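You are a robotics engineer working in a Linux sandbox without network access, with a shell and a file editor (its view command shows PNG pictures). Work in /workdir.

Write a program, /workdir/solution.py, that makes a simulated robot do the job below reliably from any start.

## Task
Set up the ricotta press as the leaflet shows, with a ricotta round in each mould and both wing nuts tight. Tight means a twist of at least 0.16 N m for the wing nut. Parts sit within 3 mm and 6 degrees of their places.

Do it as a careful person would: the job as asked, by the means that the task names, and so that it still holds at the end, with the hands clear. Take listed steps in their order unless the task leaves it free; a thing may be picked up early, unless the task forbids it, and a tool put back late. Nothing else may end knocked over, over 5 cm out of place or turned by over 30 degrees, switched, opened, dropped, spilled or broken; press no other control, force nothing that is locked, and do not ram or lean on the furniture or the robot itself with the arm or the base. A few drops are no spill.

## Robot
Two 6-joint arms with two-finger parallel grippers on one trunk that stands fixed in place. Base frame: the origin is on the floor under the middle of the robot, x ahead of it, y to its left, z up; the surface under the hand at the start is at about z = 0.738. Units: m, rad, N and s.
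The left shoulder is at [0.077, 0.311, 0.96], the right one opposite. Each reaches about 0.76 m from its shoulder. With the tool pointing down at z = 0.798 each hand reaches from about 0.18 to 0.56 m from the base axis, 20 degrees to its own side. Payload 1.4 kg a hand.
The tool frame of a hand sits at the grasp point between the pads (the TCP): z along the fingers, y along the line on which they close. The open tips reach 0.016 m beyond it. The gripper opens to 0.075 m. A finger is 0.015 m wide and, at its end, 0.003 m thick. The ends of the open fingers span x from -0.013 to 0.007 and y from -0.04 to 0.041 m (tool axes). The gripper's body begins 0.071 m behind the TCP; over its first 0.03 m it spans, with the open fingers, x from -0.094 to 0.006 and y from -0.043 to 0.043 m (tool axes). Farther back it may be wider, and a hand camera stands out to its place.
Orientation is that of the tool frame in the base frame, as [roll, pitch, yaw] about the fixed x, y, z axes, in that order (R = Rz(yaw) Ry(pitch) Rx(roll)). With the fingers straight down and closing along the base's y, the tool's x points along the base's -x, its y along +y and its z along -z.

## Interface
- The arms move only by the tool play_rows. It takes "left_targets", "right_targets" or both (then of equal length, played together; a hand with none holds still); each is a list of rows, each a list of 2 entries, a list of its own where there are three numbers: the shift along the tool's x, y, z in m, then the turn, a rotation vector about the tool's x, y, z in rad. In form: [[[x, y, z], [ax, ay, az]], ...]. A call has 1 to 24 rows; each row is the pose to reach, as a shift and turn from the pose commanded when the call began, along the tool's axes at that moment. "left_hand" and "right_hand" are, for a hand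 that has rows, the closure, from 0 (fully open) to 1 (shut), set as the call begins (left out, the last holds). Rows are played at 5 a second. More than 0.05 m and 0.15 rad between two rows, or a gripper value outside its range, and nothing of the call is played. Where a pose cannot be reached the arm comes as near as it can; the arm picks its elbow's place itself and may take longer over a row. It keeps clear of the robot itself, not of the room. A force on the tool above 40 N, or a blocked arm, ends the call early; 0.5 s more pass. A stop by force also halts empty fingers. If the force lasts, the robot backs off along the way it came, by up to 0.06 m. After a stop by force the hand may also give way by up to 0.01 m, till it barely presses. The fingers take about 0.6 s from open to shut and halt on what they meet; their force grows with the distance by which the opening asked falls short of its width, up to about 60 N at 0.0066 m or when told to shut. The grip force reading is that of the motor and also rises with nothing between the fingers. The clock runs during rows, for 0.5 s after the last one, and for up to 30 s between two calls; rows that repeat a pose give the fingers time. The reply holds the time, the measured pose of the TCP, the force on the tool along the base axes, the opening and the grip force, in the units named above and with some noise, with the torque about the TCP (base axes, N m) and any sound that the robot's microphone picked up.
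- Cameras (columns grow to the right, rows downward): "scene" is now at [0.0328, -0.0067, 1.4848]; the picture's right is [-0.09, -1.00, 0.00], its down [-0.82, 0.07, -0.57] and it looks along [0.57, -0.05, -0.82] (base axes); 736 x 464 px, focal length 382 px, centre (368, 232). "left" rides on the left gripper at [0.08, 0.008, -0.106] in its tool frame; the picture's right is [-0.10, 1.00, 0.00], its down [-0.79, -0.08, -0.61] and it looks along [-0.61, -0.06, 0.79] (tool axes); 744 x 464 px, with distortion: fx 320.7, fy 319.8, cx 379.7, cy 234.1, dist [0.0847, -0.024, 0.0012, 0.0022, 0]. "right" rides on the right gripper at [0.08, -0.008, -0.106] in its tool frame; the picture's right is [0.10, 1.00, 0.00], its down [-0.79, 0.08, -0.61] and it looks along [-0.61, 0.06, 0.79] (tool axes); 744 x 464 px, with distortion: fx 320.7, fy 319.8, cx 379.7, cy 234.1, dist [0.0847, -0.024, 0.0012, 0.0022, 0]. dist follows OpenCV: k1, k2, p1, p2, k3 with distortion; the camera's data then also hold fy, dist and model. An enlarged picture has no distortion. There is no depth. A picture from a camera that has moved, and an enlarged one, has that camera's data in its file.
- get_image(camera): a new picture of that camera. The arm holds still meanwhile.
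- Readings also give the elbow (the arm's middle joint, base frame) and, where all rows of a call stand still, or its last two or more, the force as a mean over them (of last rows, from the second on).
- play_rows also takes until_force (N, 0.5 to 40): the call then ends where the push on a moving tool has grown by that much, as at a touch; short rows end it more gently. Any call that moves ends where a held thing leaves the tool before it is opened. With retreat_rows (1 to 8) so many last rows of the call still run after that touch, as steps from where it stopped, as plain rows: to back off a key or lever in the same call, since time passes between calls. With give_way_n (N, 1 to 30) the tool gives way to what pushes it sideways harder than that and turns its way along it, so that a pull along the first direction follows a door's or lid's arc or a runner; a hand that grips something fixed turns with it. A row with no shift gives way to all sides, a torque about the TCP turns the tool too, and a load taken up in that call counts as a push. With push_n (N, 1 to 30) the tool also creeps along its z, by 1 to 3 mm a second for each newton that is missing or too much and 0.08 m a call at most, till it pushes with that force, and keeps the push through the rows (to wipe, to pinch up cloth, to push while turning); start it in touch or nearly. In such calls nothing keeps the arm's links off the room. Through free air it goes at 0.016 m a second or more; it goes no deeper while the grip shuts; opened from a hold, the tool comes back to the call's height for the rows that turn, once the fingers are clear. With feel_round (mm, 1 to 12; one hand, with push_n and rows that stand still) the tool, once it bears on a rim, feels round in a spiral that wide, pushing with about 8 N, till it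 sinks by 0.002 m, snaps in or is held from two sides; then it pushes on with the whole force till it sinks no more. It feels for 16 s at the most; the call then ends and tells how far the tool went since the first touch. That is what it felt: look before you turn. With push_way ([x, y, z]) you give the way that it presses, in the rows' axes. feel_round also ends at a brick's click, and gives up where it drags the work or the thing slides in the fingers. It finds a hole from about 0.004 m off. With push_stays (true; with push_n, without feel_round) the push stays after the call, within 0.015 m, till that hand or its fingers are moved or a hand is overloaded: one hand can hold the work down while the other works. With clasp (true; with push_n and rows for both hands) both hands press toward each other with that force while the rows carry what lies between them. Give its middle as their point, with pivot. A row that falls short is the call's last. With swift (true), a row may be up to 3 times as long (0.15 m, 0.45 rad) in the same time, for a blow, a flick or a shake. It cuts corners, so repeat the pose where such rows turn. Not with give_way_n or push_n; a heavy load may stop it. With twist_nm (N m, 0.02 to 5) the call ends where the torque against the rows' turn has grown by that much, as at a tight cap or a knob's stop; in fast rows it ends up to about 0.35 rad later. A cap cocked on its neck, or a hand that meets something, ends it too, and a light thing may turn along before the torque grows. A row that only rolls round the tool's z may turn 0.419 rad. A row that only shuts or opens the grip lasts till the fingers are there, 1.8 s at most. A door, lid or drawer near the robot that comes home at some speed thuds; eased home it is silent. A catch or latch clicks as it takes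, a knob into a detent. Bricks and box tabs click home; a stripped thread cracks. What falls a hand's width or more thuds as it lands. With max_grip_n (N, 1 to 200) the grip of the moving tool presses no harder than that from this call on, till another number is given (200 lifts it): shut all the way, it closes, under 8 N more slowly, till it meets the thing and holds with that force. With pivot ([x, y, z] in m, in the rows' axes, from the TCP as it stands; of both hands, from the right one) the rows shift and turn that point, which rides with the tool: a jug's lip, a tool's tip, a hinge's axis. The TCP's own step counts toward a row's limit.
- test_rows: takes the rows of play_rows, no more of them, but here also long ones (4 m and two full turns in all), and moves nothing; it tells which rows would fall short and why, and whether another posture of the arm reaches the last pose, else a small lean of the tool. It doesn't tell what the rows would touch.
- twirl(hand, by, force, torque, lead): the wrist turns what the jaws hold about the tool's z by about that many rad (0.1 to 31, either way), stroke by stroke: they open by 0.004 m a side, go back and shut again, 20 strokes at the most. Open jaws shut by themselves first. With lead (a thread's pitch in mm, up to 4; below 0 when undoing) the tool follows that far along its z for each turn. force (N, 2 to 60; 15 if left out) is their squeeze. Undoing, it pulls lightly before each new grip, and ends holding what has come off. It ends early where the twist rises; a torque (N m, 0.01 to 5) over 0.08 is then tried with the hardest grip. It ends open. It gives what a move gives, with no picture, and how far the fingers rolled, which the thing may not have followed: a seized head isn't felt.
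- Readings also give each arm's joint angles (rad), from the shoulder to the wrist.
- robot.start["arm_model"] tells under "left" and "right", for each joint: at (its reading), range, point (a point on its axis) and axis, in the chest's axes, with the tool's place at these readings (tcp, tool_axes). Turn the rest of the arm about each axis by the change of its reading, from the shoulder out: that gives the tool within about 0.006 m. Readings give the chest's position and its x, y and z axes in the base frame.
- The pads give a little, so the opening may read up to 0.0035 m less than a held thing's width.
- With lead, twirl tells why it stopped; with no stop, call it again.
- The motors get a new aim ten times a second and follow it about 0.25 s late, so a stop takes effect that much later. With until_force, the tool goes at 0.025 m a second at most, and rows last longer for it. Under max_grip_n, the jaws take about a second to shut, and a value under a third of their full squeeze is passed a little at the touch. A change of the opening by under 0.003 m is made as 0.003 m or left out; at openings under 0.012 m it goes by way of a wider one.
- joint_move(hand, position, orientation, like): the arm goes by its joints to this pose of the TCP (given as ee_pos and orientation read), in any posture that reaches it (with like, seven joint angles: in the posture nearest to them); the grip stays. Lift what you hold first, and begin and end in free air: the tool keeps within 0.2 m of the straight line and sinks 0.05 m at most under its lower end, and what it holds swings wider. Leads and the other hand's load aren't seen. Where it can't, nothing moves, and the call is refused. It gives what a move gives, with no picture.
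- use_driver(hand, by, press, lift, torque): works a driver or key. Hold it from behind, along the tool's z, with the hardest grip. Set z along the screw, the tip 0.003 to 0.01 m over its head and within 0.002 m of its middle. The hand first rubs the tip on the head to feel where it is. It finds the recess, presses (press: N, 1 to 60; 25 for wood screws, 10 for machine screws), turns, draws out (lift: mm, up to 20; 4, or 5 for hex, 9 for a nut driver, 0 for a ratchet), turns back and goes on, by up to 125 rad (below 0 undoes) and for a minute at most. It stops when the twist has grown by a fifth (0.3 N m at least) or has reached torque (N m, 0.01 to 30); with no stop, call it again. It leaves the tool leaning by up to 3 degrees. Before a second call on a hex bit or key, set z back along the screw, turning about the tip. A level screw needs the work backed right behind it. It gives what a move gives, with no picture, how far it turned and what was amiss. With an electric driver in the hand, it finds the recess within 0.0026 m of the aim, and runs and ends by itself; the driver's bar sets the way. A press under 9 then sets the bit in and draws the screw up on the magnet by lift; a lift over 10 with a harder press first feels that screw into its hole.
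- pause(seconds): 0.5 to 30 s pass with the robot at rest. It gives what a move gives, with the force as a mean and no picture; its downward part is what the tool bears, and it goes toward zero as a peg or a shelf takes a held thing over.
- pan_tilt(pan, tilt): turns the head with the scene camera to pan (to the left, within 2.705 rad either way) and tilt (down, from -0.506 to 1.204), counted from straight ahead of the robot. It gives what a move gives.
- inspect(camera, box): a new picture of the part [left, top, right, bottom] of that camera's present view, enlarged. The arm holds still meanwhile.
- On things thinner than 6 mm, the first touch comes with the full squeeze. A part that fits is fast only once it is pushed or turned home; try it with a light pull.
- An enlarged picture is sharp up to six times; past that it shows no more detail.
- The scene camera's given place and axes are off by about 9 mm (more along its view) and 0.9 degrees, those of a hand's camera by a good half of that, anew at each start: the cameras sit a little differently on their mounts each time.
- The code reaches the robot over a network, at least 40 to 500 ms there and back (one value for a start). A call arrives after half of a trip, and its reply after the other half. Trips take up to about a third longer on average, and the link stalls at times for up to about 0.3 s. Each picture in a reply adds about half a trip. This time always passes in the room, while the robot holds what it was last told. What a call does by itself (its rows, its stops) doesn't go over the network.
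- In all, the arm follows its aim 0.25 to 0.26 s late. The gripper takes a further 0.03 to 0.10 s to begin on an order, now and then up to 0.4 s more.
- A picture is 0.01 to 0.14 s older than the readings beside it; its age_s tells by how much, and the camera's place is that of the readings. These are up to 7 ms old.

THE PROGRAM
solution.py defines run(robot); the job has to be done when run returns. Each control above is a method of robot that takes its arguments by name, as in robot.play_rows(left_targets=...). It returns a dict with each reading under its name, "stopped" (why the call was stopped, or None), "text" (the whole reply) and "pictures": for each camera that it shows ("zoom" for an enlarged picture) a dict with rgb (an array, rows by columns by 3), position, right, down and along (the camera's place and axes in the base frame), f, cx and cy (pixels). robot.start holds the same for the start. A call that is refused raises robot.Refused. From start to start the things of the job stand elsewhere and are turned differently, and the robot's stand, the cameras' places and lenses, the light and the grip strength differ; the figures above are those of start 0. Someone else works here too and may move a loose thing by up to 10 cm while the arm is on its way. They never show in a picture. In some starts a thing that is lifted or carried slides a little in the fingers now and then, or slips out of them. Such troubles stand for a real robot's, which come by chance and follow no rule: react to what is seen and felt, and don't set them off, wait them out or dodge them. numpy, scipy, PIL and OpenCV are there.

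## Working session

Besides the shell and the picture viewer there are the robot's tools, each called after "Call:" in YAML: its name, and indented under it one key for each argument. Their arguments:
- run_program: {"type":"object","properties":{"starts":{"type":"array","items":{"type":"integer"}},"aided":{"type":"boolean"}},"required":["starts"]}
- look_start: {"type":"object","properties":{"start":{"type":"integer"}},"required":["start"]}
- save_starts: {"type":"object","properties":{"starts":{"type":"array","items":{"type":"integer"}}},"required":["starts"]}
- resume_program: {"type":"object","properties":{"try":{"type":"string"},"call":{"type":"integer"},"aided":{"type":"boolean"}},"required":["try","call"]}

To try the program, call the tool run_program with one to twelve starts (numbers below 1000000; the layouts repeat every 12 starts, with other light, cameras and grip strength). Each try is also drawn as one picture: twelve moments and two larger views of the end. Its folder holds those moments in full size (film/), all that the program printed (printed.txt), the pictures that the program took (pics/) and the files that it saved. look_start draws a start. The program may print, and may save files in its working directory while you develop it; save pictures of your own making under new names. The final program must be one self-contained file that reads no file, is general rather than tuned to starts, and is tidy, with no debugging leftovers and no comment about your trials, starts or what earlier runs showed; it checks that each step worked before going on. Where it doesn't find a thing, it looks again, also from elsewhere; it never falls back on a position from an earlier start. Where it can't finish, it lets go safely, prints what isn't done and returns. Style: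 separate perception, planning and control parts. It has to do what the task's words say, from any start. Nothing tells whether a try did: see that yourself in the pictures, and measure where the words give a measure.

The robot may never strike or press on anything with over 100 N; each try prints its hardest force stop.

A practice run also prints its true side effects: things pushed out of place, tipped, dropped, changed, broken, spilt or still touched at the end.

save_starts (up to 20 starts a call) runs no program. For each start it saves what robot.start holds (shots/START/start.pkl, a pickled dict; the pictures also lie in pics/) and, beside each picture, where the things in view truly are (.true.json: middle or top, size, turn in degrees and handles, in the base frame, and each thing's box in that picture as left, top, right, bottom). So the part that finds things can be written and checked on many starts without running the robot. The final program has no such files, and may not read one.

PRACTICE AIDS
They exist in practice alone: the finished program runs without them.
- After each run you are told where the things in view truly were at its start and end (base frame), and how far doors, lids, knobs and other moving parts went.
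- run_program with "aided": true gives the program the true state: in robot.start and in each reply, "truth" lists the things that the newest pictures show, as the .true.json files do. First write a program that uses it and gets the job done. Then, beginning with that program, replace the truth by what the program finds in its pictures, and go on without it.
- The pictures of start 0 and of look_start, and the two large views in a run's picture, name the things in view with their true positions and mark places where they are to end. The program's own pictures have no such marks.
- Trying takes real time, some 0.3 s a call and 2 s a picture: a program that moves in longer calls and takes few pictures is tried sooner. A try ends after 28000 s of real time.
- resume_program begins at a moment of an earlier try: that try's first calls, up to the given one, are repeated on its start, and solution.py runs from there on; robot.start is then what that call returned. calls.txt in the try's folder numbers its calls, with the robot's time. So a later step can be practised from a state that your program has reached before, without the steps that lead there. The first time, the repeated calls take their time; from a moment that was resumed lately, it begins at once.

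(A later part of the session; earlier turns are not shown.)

View /tmp/a.png

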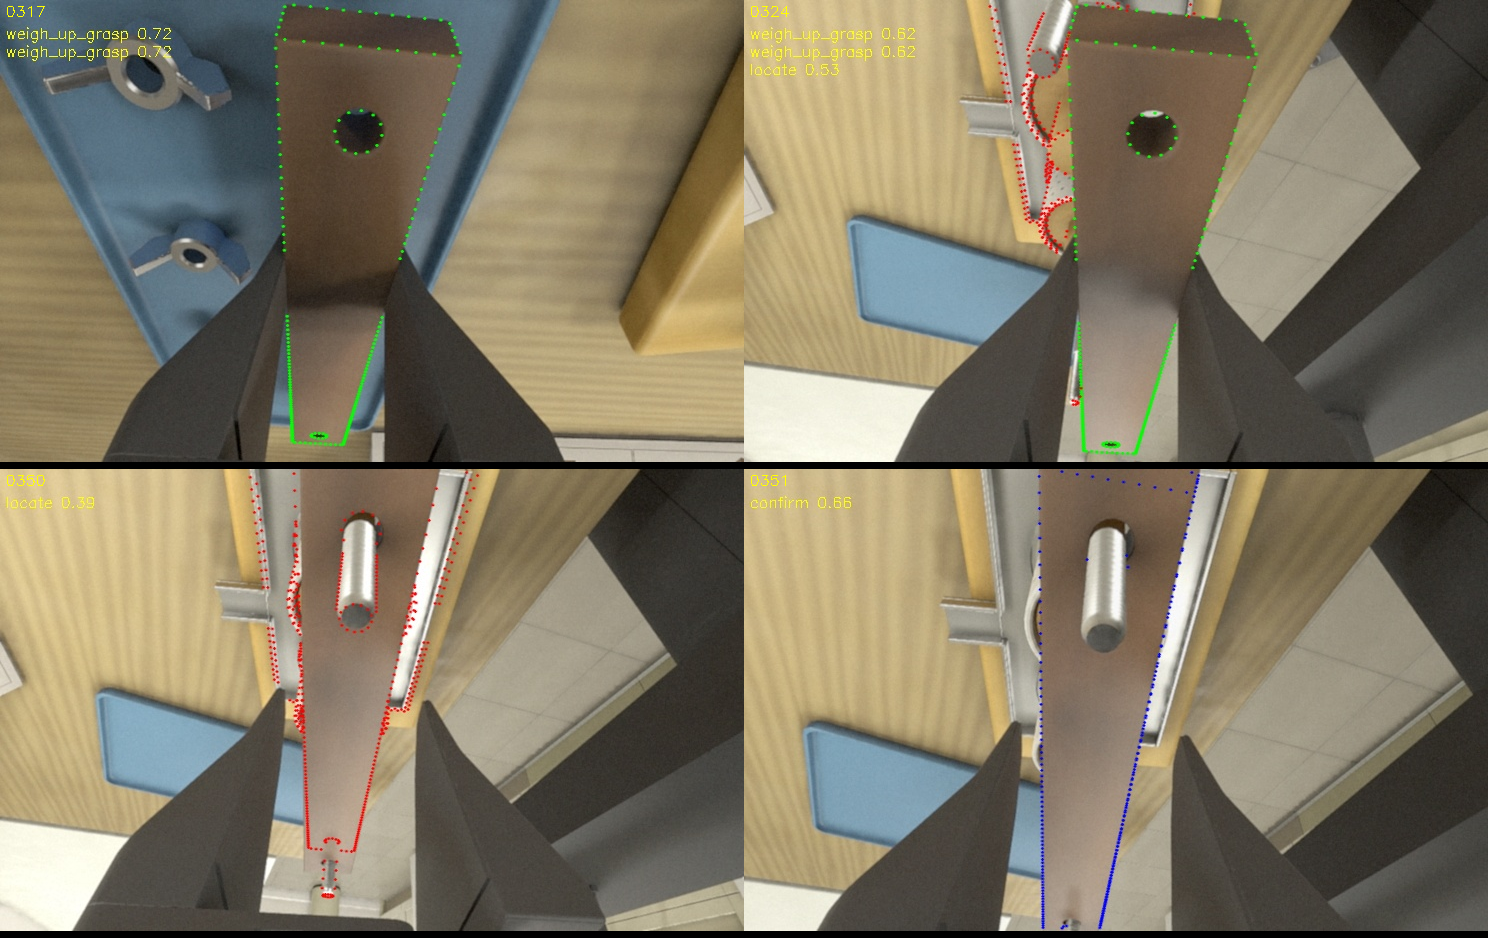

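```bash
cd /workdir/runs; for n in 117 118; do echo == $n; awk '/install bar/,/install spacer/' 017_start$n/dbg.txt | grep -E "^ *[0-9]+ " | grep -v -E "settle|pinpoint" | uniq -w 32 | cut -c1-118 | head -48; done; for n in 108 109 110 113 114 115; do echo == $n; awk '/install bar/,/install spacer/' 017_start$n/dbg.txt | grep -E "sink|confirm|choose" | cut -c1-118; done
```

```text
== 117
 312 >> install bar
 312    choose right [ 477. -291.  729.] 0 [-8. 10.] 0.77
 314 >> take
 318    fit locate         bar      5 sc 0.53 n 384 cost  0.9 [-5.8  1.6 -1.4] [1.2 0.8 0.3]
 320    fit locate         bar      5 sc 0.60 n 396 cost  0.6 [0.1 0.6 0.3] [-0.8  0.  -0.1]
 323    close_in [-0.3 -0.2  0.6] strain [-4.5  0.6 -4.4]
 325    took bar width 34.2 expected 34.1 true [np.float64(34.0)] grasp [-50.5   0.   29.4 179.1  -0.2 -15.6]
 327    fit weigh_up_grasp bar      1 sc 0.67 n 156 cost  0.3 [0.3 0.6 1. ] [-0.2 -0.1  0.6]
 327 >> put 0
 331    fit locate         press    9 sc 0.50 n 392 cost  2.6 [14.1 -3.5  5.5] [ 0.7 -1.9  0.5]
 333    fit weigh_up_grasp bar      1 sc 0.59 n 169 cost  0.3 [ 0.3  0.1 -0.4] [-0.3 -0.1  0. ]
 333    fit locate         press    9 sc 0.48 n 335 cost  0.4 [ 0.5 -0.7  0.6] [ 0.2  0.1 -0.3]
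 342    sink foot-mouth [ 0.7  0.7 -1.7] z/s 173.0 strain [-1.1 -0.8 -9.7] F [1.3 1.8 5.5]
 344    sink foot-mouth [ 1.8  1.7 -1.2] z/s 173.5 strain [ -2.   -1.7 -12.1] F [-0.1  1.2  4.7]
 350    sink foot-mouth [  0.6   1.5 -22.1] z/s 153.8 strain [ -0.8  -1.6 -16.1] F [1.5 2.5 8.2]
 355    fit weigh_up_grasp bar      1 sc 0.66 n 130 cost 14.4 [0.5 0.6 7.5] [ 7.8 -0.4 -0.8]
 355    fit locate         press    9 sc 0.48 n 349 cost  0.1 [-0.5  1.5 -1.4] [-0.  -0.2  0.2]
 362    sink foot-mouth [0.1 0.5 0.2] z/s 174.7 strain [-0.1 -1.  -8. ] F [2.6 1.2 3. ]
 372    sink foot-mouth [ -1.    0.8 -33.3] z/s 143.4 strain [  1.2  -1.  -11.9] F [0.6 0.5 2.6]
 374    sink foot-mouth [ -0.9   0.9 -34.5] z/s 142.2 strain [  1.2  -1.2 -15.7] F [2.4 2.4 7.2]
 378    fit weigh_up_grasp bar      1 sc 0.64 n 126 cost  0.3 [-0.3  0.1 -0.6] [-0.5 -0.2  0.2]
 378    fit locate         press    9 sc 0.52 n 295 cost  0.1 [-1.1 -1.7  1. ] [-0.2  0.2  0.2]
 396    sink foot-mouth [ -0.1   0.2 -20.8] z/s 155.1 strain [ -0.3  -0.5 -11.7] F [1.3 2.6 3.8]
 398    sink foot-mouth [  0.5  -0.4 -21.1] z/s 154.8 strain [ -0.6  -0.  -16.6] F [2.1 4.6 7.9]
 399    sink foot-mouth [  0.6  -0.1 -20.6] z/s 155.2 strain [ -0.5  -0.1 -16.5] F [-0.9 -0.2  7. ]
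 403    fit weigh_up_grasp bar      1 sc 0.57 n 110 cost 14.0 [0.5 1.4 7. ] [ 7.7  0.3 -0.1]
 403    fit locate         press    9 sc 0.51 n 304 cost  0.1 [-1.3  1.   0.6] [ 0.1  0.1 -0.5]
 419    sink foot-mouth [  0.4  -0.7 -20.3] z/s 155.5 strain [  0.7   2.1 -11.7] F [1.6 3.  6.7]
 421    sink foot-mouth [  0.6  -0.6 -20.3] z/s 155.6 strain [  0.7   1.9 -16.4] F [1.9 2.  7.6]
 422    sink foot-mouth [  1.2  -1.1 -20.4] z/s 155.4 strain [  0.3   2.3 -16.4] F [-0.6  0.8  6.6]
 424 TROUBLE Traceback (most recent call last):
 424 >> recover
 429 Traceback (most recent call last):
== 118
 301 >> install bar
 301    choose right [ 464. -214.  747.] 0 [1. 0.] 0.78
 303 >> take
 307    fit locate         bar      5 sc 0.58 n 398 cost  1.6 [-3.2  3.5  1. ] [-0.9  1.7  0.7]
 309    fit locate         bar      5 sc 0.59 n 337 cost  0.1 [-0.1  0.  -0.3] [-0.  -0.3  0.2]
 312    close_in [1.1 0.8 1.2] strain [-2.8 -0.1 -4.7]
 314    took bar width 31.6 expected 31.4 true [np.float64(31.0)] grasp [-50.3   0.   18.4   0.2 179.9  -0.1]
 316    fit weigh_up_grasp bar      1 sc 0.69 n 112 cost  0.4 [-0.2 -0.2 -0.4] [ 0.7  0.2 -0.6]
 316 >> put 0
 320    fit locate         press    9 sc 0.52 n 379 cost  0.6 [6.8 0.1 1.9] [ 0.4 -0.4 -0.8]
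 322    fit weigh_up_grasp bar      1 sc 0.61 n 108 cost  0.2 [ 0.1 -0.  -0.5] [-0.1  0.1  0.1]
 322    fit locate         press    9 sc 0.55 n 341 cost  0.1 [ 0.1  0.  -0.3] [-0.  -0.1 -0.2]
 329    sink foot-mouth [0.3 0.6 3.8] z/s 178.4 strain [-1.4 -0.9 -8.3] F [-0.1  0.   0.2]
 332    sink foot-mouth [ 0.4  0.4 -1.2] z/s 173.4 strain [-1.5 -0.8 -8.6] F [ 0.5 -0.1  1. ]
 341    sink foot-mouth [ -1.4  -0.4 -35. ] z/s 138.9 strain [  0.6   0.2 -14.9] F [0.5 0.3 4.7]
 345    fit weigh_up_grasp bar      1 sc 0.61 n 117 cost  0.5 [-0.2  0.5  1. ] [ 1.2 -0.3  0.3]
 345    fit locate         press    9 sc 0.55 n 322 cost  0.0 [-0.7  1.2 -0. ] [ 0.1 -0.1  0.2]
 354    sink foot-mouth [ 1.8  1.2 -0.1] z/s 174.5 strain [-1.9 -2.  -8.9] F [0.  0.9 1.4]
 356    sink foot-mouth [ 2.5  0.5 -1. ] z/s 173.6 strain [ -2.4  -1.3 -10.3] F [1.1 1.5 4.5]
 364    sink foot-mouth [ -0.7  -0.9 -34.8] z/s 139.2 strain [  0.5   0.1 -12.1] F [0.9 1.4 4.7]
 368    fit weigh_up_grasp bar      1 sc 0.59 n 116 cost  0.5 [-0.1 -0.1  1.1] [ 1.2 -0.4  0.1]
 368    fit locate         press    9 sc 0.56 n 322 cost  0.0 [-0.5 -0.3 -0.4] [-0.1  0.1  0.1]
 377    sink foot-mouth [1.1 0.5 0.3] z/s 174.9 strain [-0.7 -0.2 -8.3] F [1.7 3.2 3.2]
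 379    sink foot-mouth [1.8 1.9 0.7] z/s 175.4 strain [ -1.5  -1.6 -10.9] F [2.8 3.3 4.8]
 381    sink foot-mouth [2.3 2.  0.6] z/s 175.2 strain [ -1.8  -1.7 -13.1] F [2.3 3.8 5.9]
 385    fit weigh_up_grasp bar      1 sc 0.59 n 121 cost  0.3 [ 0.  -0.  -0.5] [-0.2 -0.4  0. ]
 385    fit locate         press    9 sc 0.54 n 334 cost  0.1 [-0.7  0.1 -0.4] [0.1 0.2 0.2]
 394    sink foot-mouth [ 1.2  1.5 -0.2] z/s 174.4 strain [-0.3 -0.1 -8.2] F [3.4 4.4 6. ]
 396    sink foot-mouth [2.2 2.  0.3] z/s 174.9 strain [ -0.8  -0.5 -10.6] F [0.8 1.5 4.3]
 398    sink foot-mouth [3.2 3.1 0.1] z/s 174.7 strain [ -1.9  -1.6 -12.7] F [1.4 0.7 5.5]
 400 TROUBLE Traceback (most recent call last):
 400 >> recover
 405    fit follow_press   press    9 sc 0.57 n 1150 cost  6.9 [-1.6  1.2  7.3] [ 0.8  0.7 -0.5]
 405    press [352.  -9. 743.] 83 scale 0.983 [('press', [0.362, -0.013, 0.818], -96.0, 0)]
 409    parts ['s', 's', 'n', 'n'] 2
 409    truth [('press', [0.362, -0.013, 0.818], -96.0, 0), ('mould', [0.374, 0.025, 0.787], -172.0, 0), ('round', [0.
 409 >> install bar
 409 >> put 0
 413    fit locate         press    9 sc 0.54 n 340 cost  0.1 [-2.  -1.2  1.2] [0.1 0.2 0.5]
 415    fit weigh_up_grasp bar      1 sc 0.61 n 122 cost  0.3 [-0.1  0.2 -0.1] [-0.2  0.4 -0.1]
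 415    fit locate         press    9 sc 0.55 n 344 cost  0.2 [ 0.8 -0.4 -0.9] [-0.2 -0.1 -0.1]
 425    sink foot-mouth [ 1.2  1.5 -0.3] z/s 174.3 strain [-1.3 -1.9 -9. ] F [1.5 2.1 3.3]
 427    sink foot-mouth [-0.5 -1.1 -1.7] z/s 172.9 strain [ -0.1   0.6 -10.6] F [0.  0.7 3. ]
 435    sink foot-mouth [ -1.4  -0.7 -34.1] z/s 139.9 strain [  1.4   0.4 -13. ] F [1.  1.6 4.8]
 439    fit weigh_up_grasp bar      1 sc 0.58 n 116 cost  0.4 [ 0.1 -0.2  0.7] [ 0.9 -0.   0. ]
 439    fit locate         press    9 sc 0.54 n 329 cost  0.0 [ 0.   0.2 -0.4] [ 0.1 -0.   0.1]
 449    sink foot-mouth [0.4 0.5 0.6] z/s 175.2 strain [-1.9 -1.  -9.6] F [-0.8 -0.1 -0.4]
 451    sink foot-mouth [1.2 1.9 0.3] z/s 174.9 strain [ -2.6  -2.4 -11.4] F [2.2 1.7 4.2]
== 108
 321    choose right [ 500. -328.  755.] 0 [-8.  0.] 0.72
 355    sink foot-mouth [-0.3 -0.5 -0.2] z/s 174.4 strain [-1.8 -1.2 -9.2] F [ 0.4 -0.1  0.3]
 366    sink foot-mouth [  1.   -0.9 -34.7] z/s 136.8 strain [ -3.4  -0.9 -14.9] F [1.4 1.  4.5]
 368    sink foot-mouth [  0.8   0.2 -44.3] z/s 126.3 strain [ -3.4  -1.9 -10. ] F [1.1 0.7 2.1]
 373    fit confirm        bar      1 sc 0.72 n 174 cost  0.1 [-0.  -0.1  0.9] [-0.  -0.8 -0.1]
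== 109
 296    choose right [ 481. -203.  731.] 0 [-16.  10.] 0.54
 339    sink foot-mouth [  0.6   1.  -53.2] z/s 124.3 strain [ -0.    0.3 -12. ] F [1.1 0.9 4.4]
 344    fit confirm        bar      1 sc 0.68 n 185 cost  0.1 [ 0.2 -0.3  0.6] [-0.3 -0.4  0.1]
== 110
 394    choose right [ 518. -251.  751.] 0 [ 4. 15.] 0.72
 434    sink foot-mouth [  0.4   1.5 -35.9] z/s 140.6 strain [ -0.4  -0.8 -13.7] F [1.9 2.  6. ]
 435    sink foot-mouth [  0.3   1.9 -35.9] z/s 140.6 strain [ -0.3  -1.  -13.2] F [ 0.5 -0.1  5.2]
 436    sink foot-mouth [  0.2   2.  -36. ] z/s 140.6 strain [ -0.2  -1.2 -13.3] F [-0.1 -0.9  4.7]
 459    sink foot-mouth [  0.6   0.6 -54. ] z/s 123.5 strain [ -1.    0.6 -11.2] F [1.4 1.6 5.6]
 464    fit confirm        bar      1 sc 0.69 n 202 cost  0.0 [0.1 0.1 0.1] [0.1 0.1 0. ]
== 113
 312    choose right [ 466. -234.  736.] 0 [-0.  5.] 0.7
 355    sink foot-mouth [  0.5   0.7 -51.1] z/s 121.1 strain [ -0.8  -1.  -11. ] F [1.  0.8 3.4]
 360    fit confirm        bar      1 sc 0.67 n 174 cost  0.2 [0.2 0.2 1. ] [ 0.6 -0.8 -0.1]
== 114
 474    choose right [ 492. -330.  736.] 0 [-1.  5.] 0.83
 511    sink foot-mouth [ -0.    1.  -35.6] z/s 140.9 strain [ -1.   -1.2 -12.4] F [0.9 0.2 4. ]
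 512    sink foot-mouth [  0.1   0.4 -35.8] z/s 140.7 strain [ -0.9  -0.6 -12.1] F [-0.1 -0.8  3. ]
 513    sink foot-mouth [  0.2   0.4 -35.8] z/s 140.7 strain [ -1.   -0.6 -12.1] F [0.8 1.8 3.5]
 535    sink foot-mouth [  0.1   0.2 -35.8] z/s 140.8 strain [  0.1   0.1 -11.5] F [0.7 1.7 5.6]
 537    sink foot-mouth [  0.4   0.6 -35.9] z/s 140.7 strain [ -0.1  -0.2 -16.3] F [0.4 0.1 8.1]
 538    sink foot-mouth [  0.4   0.5 -35.9] z/s 140.7 strain [ -0.   -0.1 -16.2] F [-1.4 -0.3  5.8]
 566    sink foot-mouth [ -0.4   0.5 -52.3] z/s 125.2 strain [ -2.   -1.5 -12.2] F [ 0.6 -0.8  3.2]
 571    fit confirm        bar      1 sc 0.71 n 185 cost  0.1 [ 0.1 -0.1  0.8] [-0.3 -0.6 -0.1]
== 115
 359    choose right [ 434. -310.  723.] 0 [1. 0.] 0.85
 403    sink foot-mouth [  0.1   0.7 -54.7] z/s 123.1 strain [ -1.2  -2.  -11.1] F [-0.9  0.2  5.9]
 408    fit confirm        bar      1 sc 0.62 n 179 cost  0.2 [-0.1  0.2  1.1] [0.2 0.9 0. ]
```

```bash
cd /workdir; ls; wc -l dev/*.py
```

```text
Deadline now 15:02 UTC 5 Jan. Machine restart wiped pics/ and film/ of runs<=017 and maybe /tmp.
017 (108-119, aided logs only): ok 108,109,110,113,114,118; fails: bar seat (111,116,117), dropped round not found (112), spacer (115), no free way (117,119). twists overshoot to 0.55-0.69
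dev
pics
runs
shots
solution.py
start0
    89 dev/cad.py
    13 dev/core.py
    95 dev/dbg.py
    22 dev/kin0.py
    52 dev/kin1.py
    36 dev/lib0.py
   239 dev/p1_geometry.py
    77 dev/p2_arm.py
   219 dev/p3_fit.py
    78 dev/p4_shapes.py
   214 dev/p5_bench.py
   240 dev/p6_hand.py
   339 dev/p7_plan.py
   285 dev/p8_skills.py
   122 dev/p9_job.py
    14 dev/plot.py
    48 dev/replay.py
    14 dev/sheet.py
    14 dev/truthbench.py
  2210 total
```

```bash
cd /workdir; cat dev/p1_geometry.py dev/p2_arm.py
```

```text
import cv2
import numpy as np
from scipy.sparse.csgraph import dijkstra
from scipy.spatial import ConvexHull
from scipy.spatial.transform import Rotation

# ----------------------------------------------------------------------------
# Geometry.  Poses are 4 x 4 matrices; lengths are in metres, angles in radians.
# ----------------------------------------------------------------------------
MM = 0.001
DEG = np.pi / 180
UP = np.array([0.0, 0.0, 1.0])


def rigid(rotation=None, shift=(0, 0, 0)):
    pose = np.eye(4)
    if rotation is not None:
        pose[:3, :3] = rotation
    pose[:3, 3] = shift
    return pose


def shifted(x=0.0, y=0.0, z=0.0):
    return rigid(None, (x, y, z))


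def turned(axis, angle):
    """A turn about the x (0), y (1) or z (2) axis."""
    i, j = (axis + 1) % 3, (axis + 2) % 3
    pose = np.eye(4)
    pose[i, i] = pose[j, j] = np.cos(angle)
    pose[j, i] = np.sin(angle)
    pose[i, j] = -pose[j, i]
    return pose


def upright(place, yaw=0.0):
    return shifted(*place) @ turned(2, yaw)


def inverse(pose):
    return rigid(pose[:3, :3].T, -pose[:3, :3].T @ pose[:3, 3])


def apply(pose, points):
    return np.asarray(points, float) @ pose[:3, :3].T + pose[:3, 3]


def from_twist(twist):
    """The pose for six numbers: a shift, then a rotation vector."""
    return rigid(Rotation.from_rotvec(twist[3:]).as_matrix(), twist[:3])


def to_twist(pose):
    return np.concatenate([pose[:3, 3], Rotation.from_matrix(pose[:3, :3]).as_rotvec()])


def yaw_of(pose):
    return np.arctan2(pose[1, 0], pose[0, 0])


def lean_of(pose):
    return np.arccos(np.clip(pose[2, 2], -1, 1))


def wrapped(angle, period=2 * np.pi):
    return (angle + period / 2) % period - period / 2


def norm(vector):
    return float(np.linalg.norm(vector))


def between(start, goal, share):
    """The pose that lies this share of the way from start to goal."""
    return displaced(start, share * difference(goal, start))


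def apart(start, goal):
    """The distance and the angle between two poses."""
    twist = to_twist(inverse(start) @ goal)
    return norm(twist[:3]), norm(twist[3:])


def difference(goal, start):
    """The shift and the turn, along the bench's axes, that lead from start to goal."""
    turn = Rotation.from_matrix(goal[:3, :3] @ start[:3, :3].T).as_rotvec()
    return np.concatenate([goal[:3, 3] - start[:3, 3], turn])


def displaced(pose, by):
    return rigid(Rotation.from_rotvec(by[3:]).as_matrix() @ pose[:3, :3], pose[:3, 3] + by[:3])


def shaken(pose, size=1.0):
    """A dying shake about a pose."""
    way = size * np.array([MM, MM, MM, 0.002, 0.002, 0.002])
    return [displaced(pose, swing * way) for swing in (6, -5, 4, -3, 2, -1.2, 0)]


def spiralled(pose, radius):
    """A dying spiral about a pose, with a tremble up and down."""
    steps = np.arange(22)
    radii = radius * np.minimum(np.minimum((steps + 2) / 5, (22 - steps) / 17), 1)
    return [rigid(None, r * level(0.86 * k) + (-1) ** k * 0.004 * UP) @ pose for k, r in zip(steps, radii)] + [pose]


def poses_along(waypoints, step, turn_step, eased=False):
    poses = []
    for start, goal in zip(waypoints, waypoints[1:]):
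        distance, angle = apart(start, goal)
        count = int(max(distance / step, angle / turn_step) * (1.5 if eased else 1)) + 1
        shares = np.arange(1, count + 1) / count
        poses += [between(start, goal, share) for share in (shares ** 2 * (3 - 2 * shares) if eased else shares)]
    return poses


def swung(pose, centre, angle):
    """The pose turned about the vertical through centre."""
    return rigid(None, centre) @ turned(2, angle) @ rigid(None, -np.asarray(centre)) @ pose


def level(angle):
    return np.array([np.cos(angle), np.sin(angle), 0.0])


class Tube:
    """A solid cylinder along z, with an optional bore."""

    def __init__(self, radius, low, high, bore=0.0, x=0.0):
        self.radius, self.low, self.high, self.bore, self.x = radius, low, high, bore, x

    def depth_along(self, points, rays):
        """The share of each ray (point + t * ray, t in 0..1) that runs inside."""
        px, py, dx, dy = points[:, 0] - self.x, points[:, 1], rays[:, 0], rays[:, 1]
        dz = np.where(np.abs(rays[:, 2]) < 1e-9, 1e-9, rays[:, 2])
        ta, tb = (self.low - points[:, 2]) / dz, (self.high - points[:, 2]) / dz
        first, last = np.maximum(np.minimum(ta, tb), 0), np.minimum(np.maximum(ta, tb), 1)
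        a, b = dx * dx + dy * dy + 1e-14, px * dx + py * dy

        def within(radius):
            root = np.sqrt(np.maximum(b * b - a * (px * px + py * py - radius ** 2), 0))
            return np.maximum(np.minimum((root - b) / a, last) - np.maximum((-root - b) / a, first), 0)

        return within(self.radius) - (within(self.bore) if self.bore else 0)

    def distance(self, points):
        out = np.hypot(points[:, 0] - self.x, points[:, 1]) - self.radius
        over = np.maximum(self.low - points[:, 2], points[:, 2] - self.high)
        return np.minimum(np.maximum(out, over), 0) + np.hypot(np.maximum(out, 0), np.maximum(over, 0))


class Convex:
    """A solid bounded by planes: normal . p <= offset."""

    def __init__(self, normals, offsets):
        lengths = np.linalg.norm(normals, axis=1)
        self.normals = np.asarray(normals, float) / lengths[:, None]
        self.offsets = np.asarray(offsets, float) / lengths

    def depth_along(self, points, rays):
        slack, rate = self.offsets - points @ self.normals.T, rays @ self.normals.T
        t = slack / np.where(np.abs(rate) < 1e-12, 1e-12, rate)
        first = np.where(rate <= -1e-12, t, 0).max(axis=1, initial=0)
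        last = np.where(rate > -1e-12, t, 1).min(axis=1, initial=1)
        return np.maximum(last - first, 0)

    def distance(self, points):
        beyond = points @ self.normals.T - self.offsets
        return np.minimum(beyond.max(axis=1), 0) + np.linalg.norm(np.maximum(beyond, 0), axis=1)


def block(low, high):
    return Convex(np.vstack([np.eye(3), -np.eye(3)]), np.concatenate([high, -np.asarray(low, float)]))


class Shape:
    """The edges by which a thing is seen, and the solids by which it hides or blocks.

    circles: (x, z, radius), level; walls: (x, radius, low, high), upright
    cylinders whose silhouettes show; lines: polylines of corner points.
    """

    def __init__(self, circles=(), walls=(), lines=(), solids=()):
        self.circles, self.walls, self.solids = circles, walls, solids
        self.segments = [(np.array(a, float), np.array(b, float))
                         for line in lines for a, b in zip(line, line[1:])]

    def outline(self, eye, step):
        """Points and unit tangents along the edges, as seen from eye."""
        points, tangents, segments = [], [], list(self.segments)
        for x, z, radius in self.circles:
            angles = np.linspace(0, 2 * np.pi, max(12, int(2 * np.pi * radius / step)), endpoint=False)
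            cos, sin, zero = np.cos(angles), np.sin(angles), 0 * angles
            points.append(np.column_stack([x + radius * cos, radius * sin, zero + z]))
            tangents.append(np.column_stack([-sin, cos, zero]))
        for x, radius, low, high in self.walls:
            away = np.hypot(eye[0] - x, eye[1])
            if away > 1.5 * radius:
                for sign in (-1, 1):
                    angle = np.arctan2(eye[1], eye[0] - x) + sign * np.arccos(radius / away)
                    foot = np.array([x + radius * np.cos(angle), radius * np.sin(angle), 0])
                    segments.append((foot + low * UP, foot + high * UP))
        for a, b in segments:
            count = max(1, int(norm(b - a) / step))
            points.append(a + np.outer((np.arange(count) + 0.5) / count, b - a))
            tangents.append(np.tile((b - a) / norm(b - a), (count, 1)))
        if not points:
            return np.zeros((0, 3)), np.zeros((0, 3))
        return np.vstack(points), np.vstack(tangents)


class Body:
    """A shape at a pose."""

    def __init__(self, shape, pose, kind=None):
        self.shape, self.pose, self.kind = shape, pose, kind

    @property
    def place(self):
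        return self.pose[:3, 3]

    def at(self, pose):
        return Body(self.shape, pose, self.kind)

    def hides(self, points, eye):
        back = inverse(self.pose)
        local = apply(back, points)
        rays = apply(back, eye) - local
        lengths = np.linalg.norm(rays, axis=1)
        hidden = np.zeros(len(points), bool)
        for solid in self.shape.solids:
            hidden |= solid.depth_along(local, rays) * lengths > 0.5 * MM
        return hidden

    def distance(self, points):
        local = apply(inverse(self.pose), points)
        return np.min([solid.distance(local) for solid in self.shape.solids], axis=0)

# ----------------------------------------------------------------------------
# The robot: kinematics and the room that a hand takes up
# ----------------------------------------------------------------------------
SIDES = {"left": 1, "right": -1}
UPPER_ARM, FOREARM, FOREARM_BEND = 0.264, np.hypot(0.245, 0.06), np.arctan2(0.06, 0.245)
SHOULDER_OUT, WRIST_DROP, WRIST_IN_TOOL = 0.02, 0.074, np.array([-0.044, 0.0, -0.1663])
JOINT_LOW = np.array([-2.583, -1.536, 0.035, -1.536, 0.035, -2.059])
JOINT_HIGH = np.array([3.019, 2.059, 3.054, 1.536, 3.107, 2.059])
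FINGERS_DOWN = turned(1, np.pi)
FULL_OPENING = 0.075
TIP_REACH = 0.016
PAD = np.array([0.0, 0.0, 0.010])


def shoulder_of(side):
    return np.array([0.06, 0.3 * SIDES[side], 0.96])


def bearing(side, place):
    """The direction of a place as seen from an arm's shoulder."""
    away = np.asarray(place)[:2] - shoulder_of(side)[:2]
    return np.arctan2(away[1], away[0])


def tool_pose(place, heading, tilt):
    """Fingers down, then tilted to point along heading; the camera trails behind."""
    return upright(place, heading) @ turned(1, -tilt) @ FINGERS_DOWN


def heading_of(tool):
    return np.arctan2(-tool[0, 1], tool[1, 1])


def reach_margin(side, tool):
    """How far a tool pose is from the arm's limits, in radians; below 0 it is out of reach."""
    wrist = apply(tool, WRIST_IN_TOOL) - shoulder_of(side)
    swing = np.arctan2(wrist[1], wrist[0])
    hand = turned(2, -swing) @ tool @ FINGERS_DOWN
    pitch, roll = np.arctan2(hand[0, 2], hand[2, 2]), np.arctan2(hand[1, 0], hand[1, 1])
    sway = -np.arcsin(np.clip(hand[1, 2], -1, 1))
    out = np.hypot(wrist[0], wrist[1]) - SHOULDER_OUT + WRIST_DROP * np.sin(pitch)
    up = wrist[2] + WRIST_DROP * np.cos(pitch)
    span = np.hypot(out, up)
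    slack = (UPPER_ARM + FOREARM - span - 0.004) * 10
    if slack < 0 or span < 0.2:
        return min(slack, -0.01)
    lift = np.pi / 2 - np.arctan2(up, out) - np.arccos(
        (UPPER_ARM ** 2 + span ** 2 - FOREARM ** 2) / (2 * UPPER_ARM * span))
    forearm = FOREARM_BEND - np.arctan2(up - UPPER_ARM * np.cos(lift), out - UPPER_ARM * np.sin(lift))
    sign = SIDES[side]
    joints = np.array([-sign * swing, lift, np.pi / 2 + forearm - lift, np.pi / 2 + pitch - forearm,
                       np.pi / 2 + sign * sway, sign * roll])
    return float(min(slack, (joints - JOINT_LOW).min(), (JOINT_HIGH - joints).min()))


def grid(xs, ys, zs):
    return np.stack(np.meshgrid(xs, ys, zs), axis=-1).reshape(-1, 3)


def finger_section(z):
    """A finger at height z of the tool frame: its back edge (x) and its thickness."""
    return (np.interp(z, [-0.058, -0.045, -0.02, 0.002, 0.016], [-0.094, -0.062, -0.037, -0.017, -0.005]),
            np.interp(z, [-0.052, -0.0114, 0.016], [0.024, 0.0077, 0.003]))


def hand_points(opening):
    """Points on the outside of a gripper with its camera, in the tool frame."""
    points = [grid(np.linspace(-0.094, 0.006, 9), np.linspace(-0.043, 0.043, 8), [-0.071, -0.1]),
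              grid(np.linspace(-0.08, -0.008, 4), np.linspace(-0.036, 0.036, 4), [-0.13, -0.16, -0.2]),
              grid(np.linspace(0.0, 0.07, 7), [-0.012, 0.012], [-0.116]),
              grid([0.068, 0.086, 0.104], [-0.024, -0.008, 0.008, 0.024], [-0.098, -0.13])]
    for z in np.linspace(-0.07, TIP_REACH, 10):
        back, thick = finger_section(z)
        across = opening / 2 + np.array([0, thick])
        points.append(grid(np.linspace(back, 0.006, int((0.006 - back) / 0.011) + 2), [*across, *-across], [z]))
    return np.vstack(points)
```

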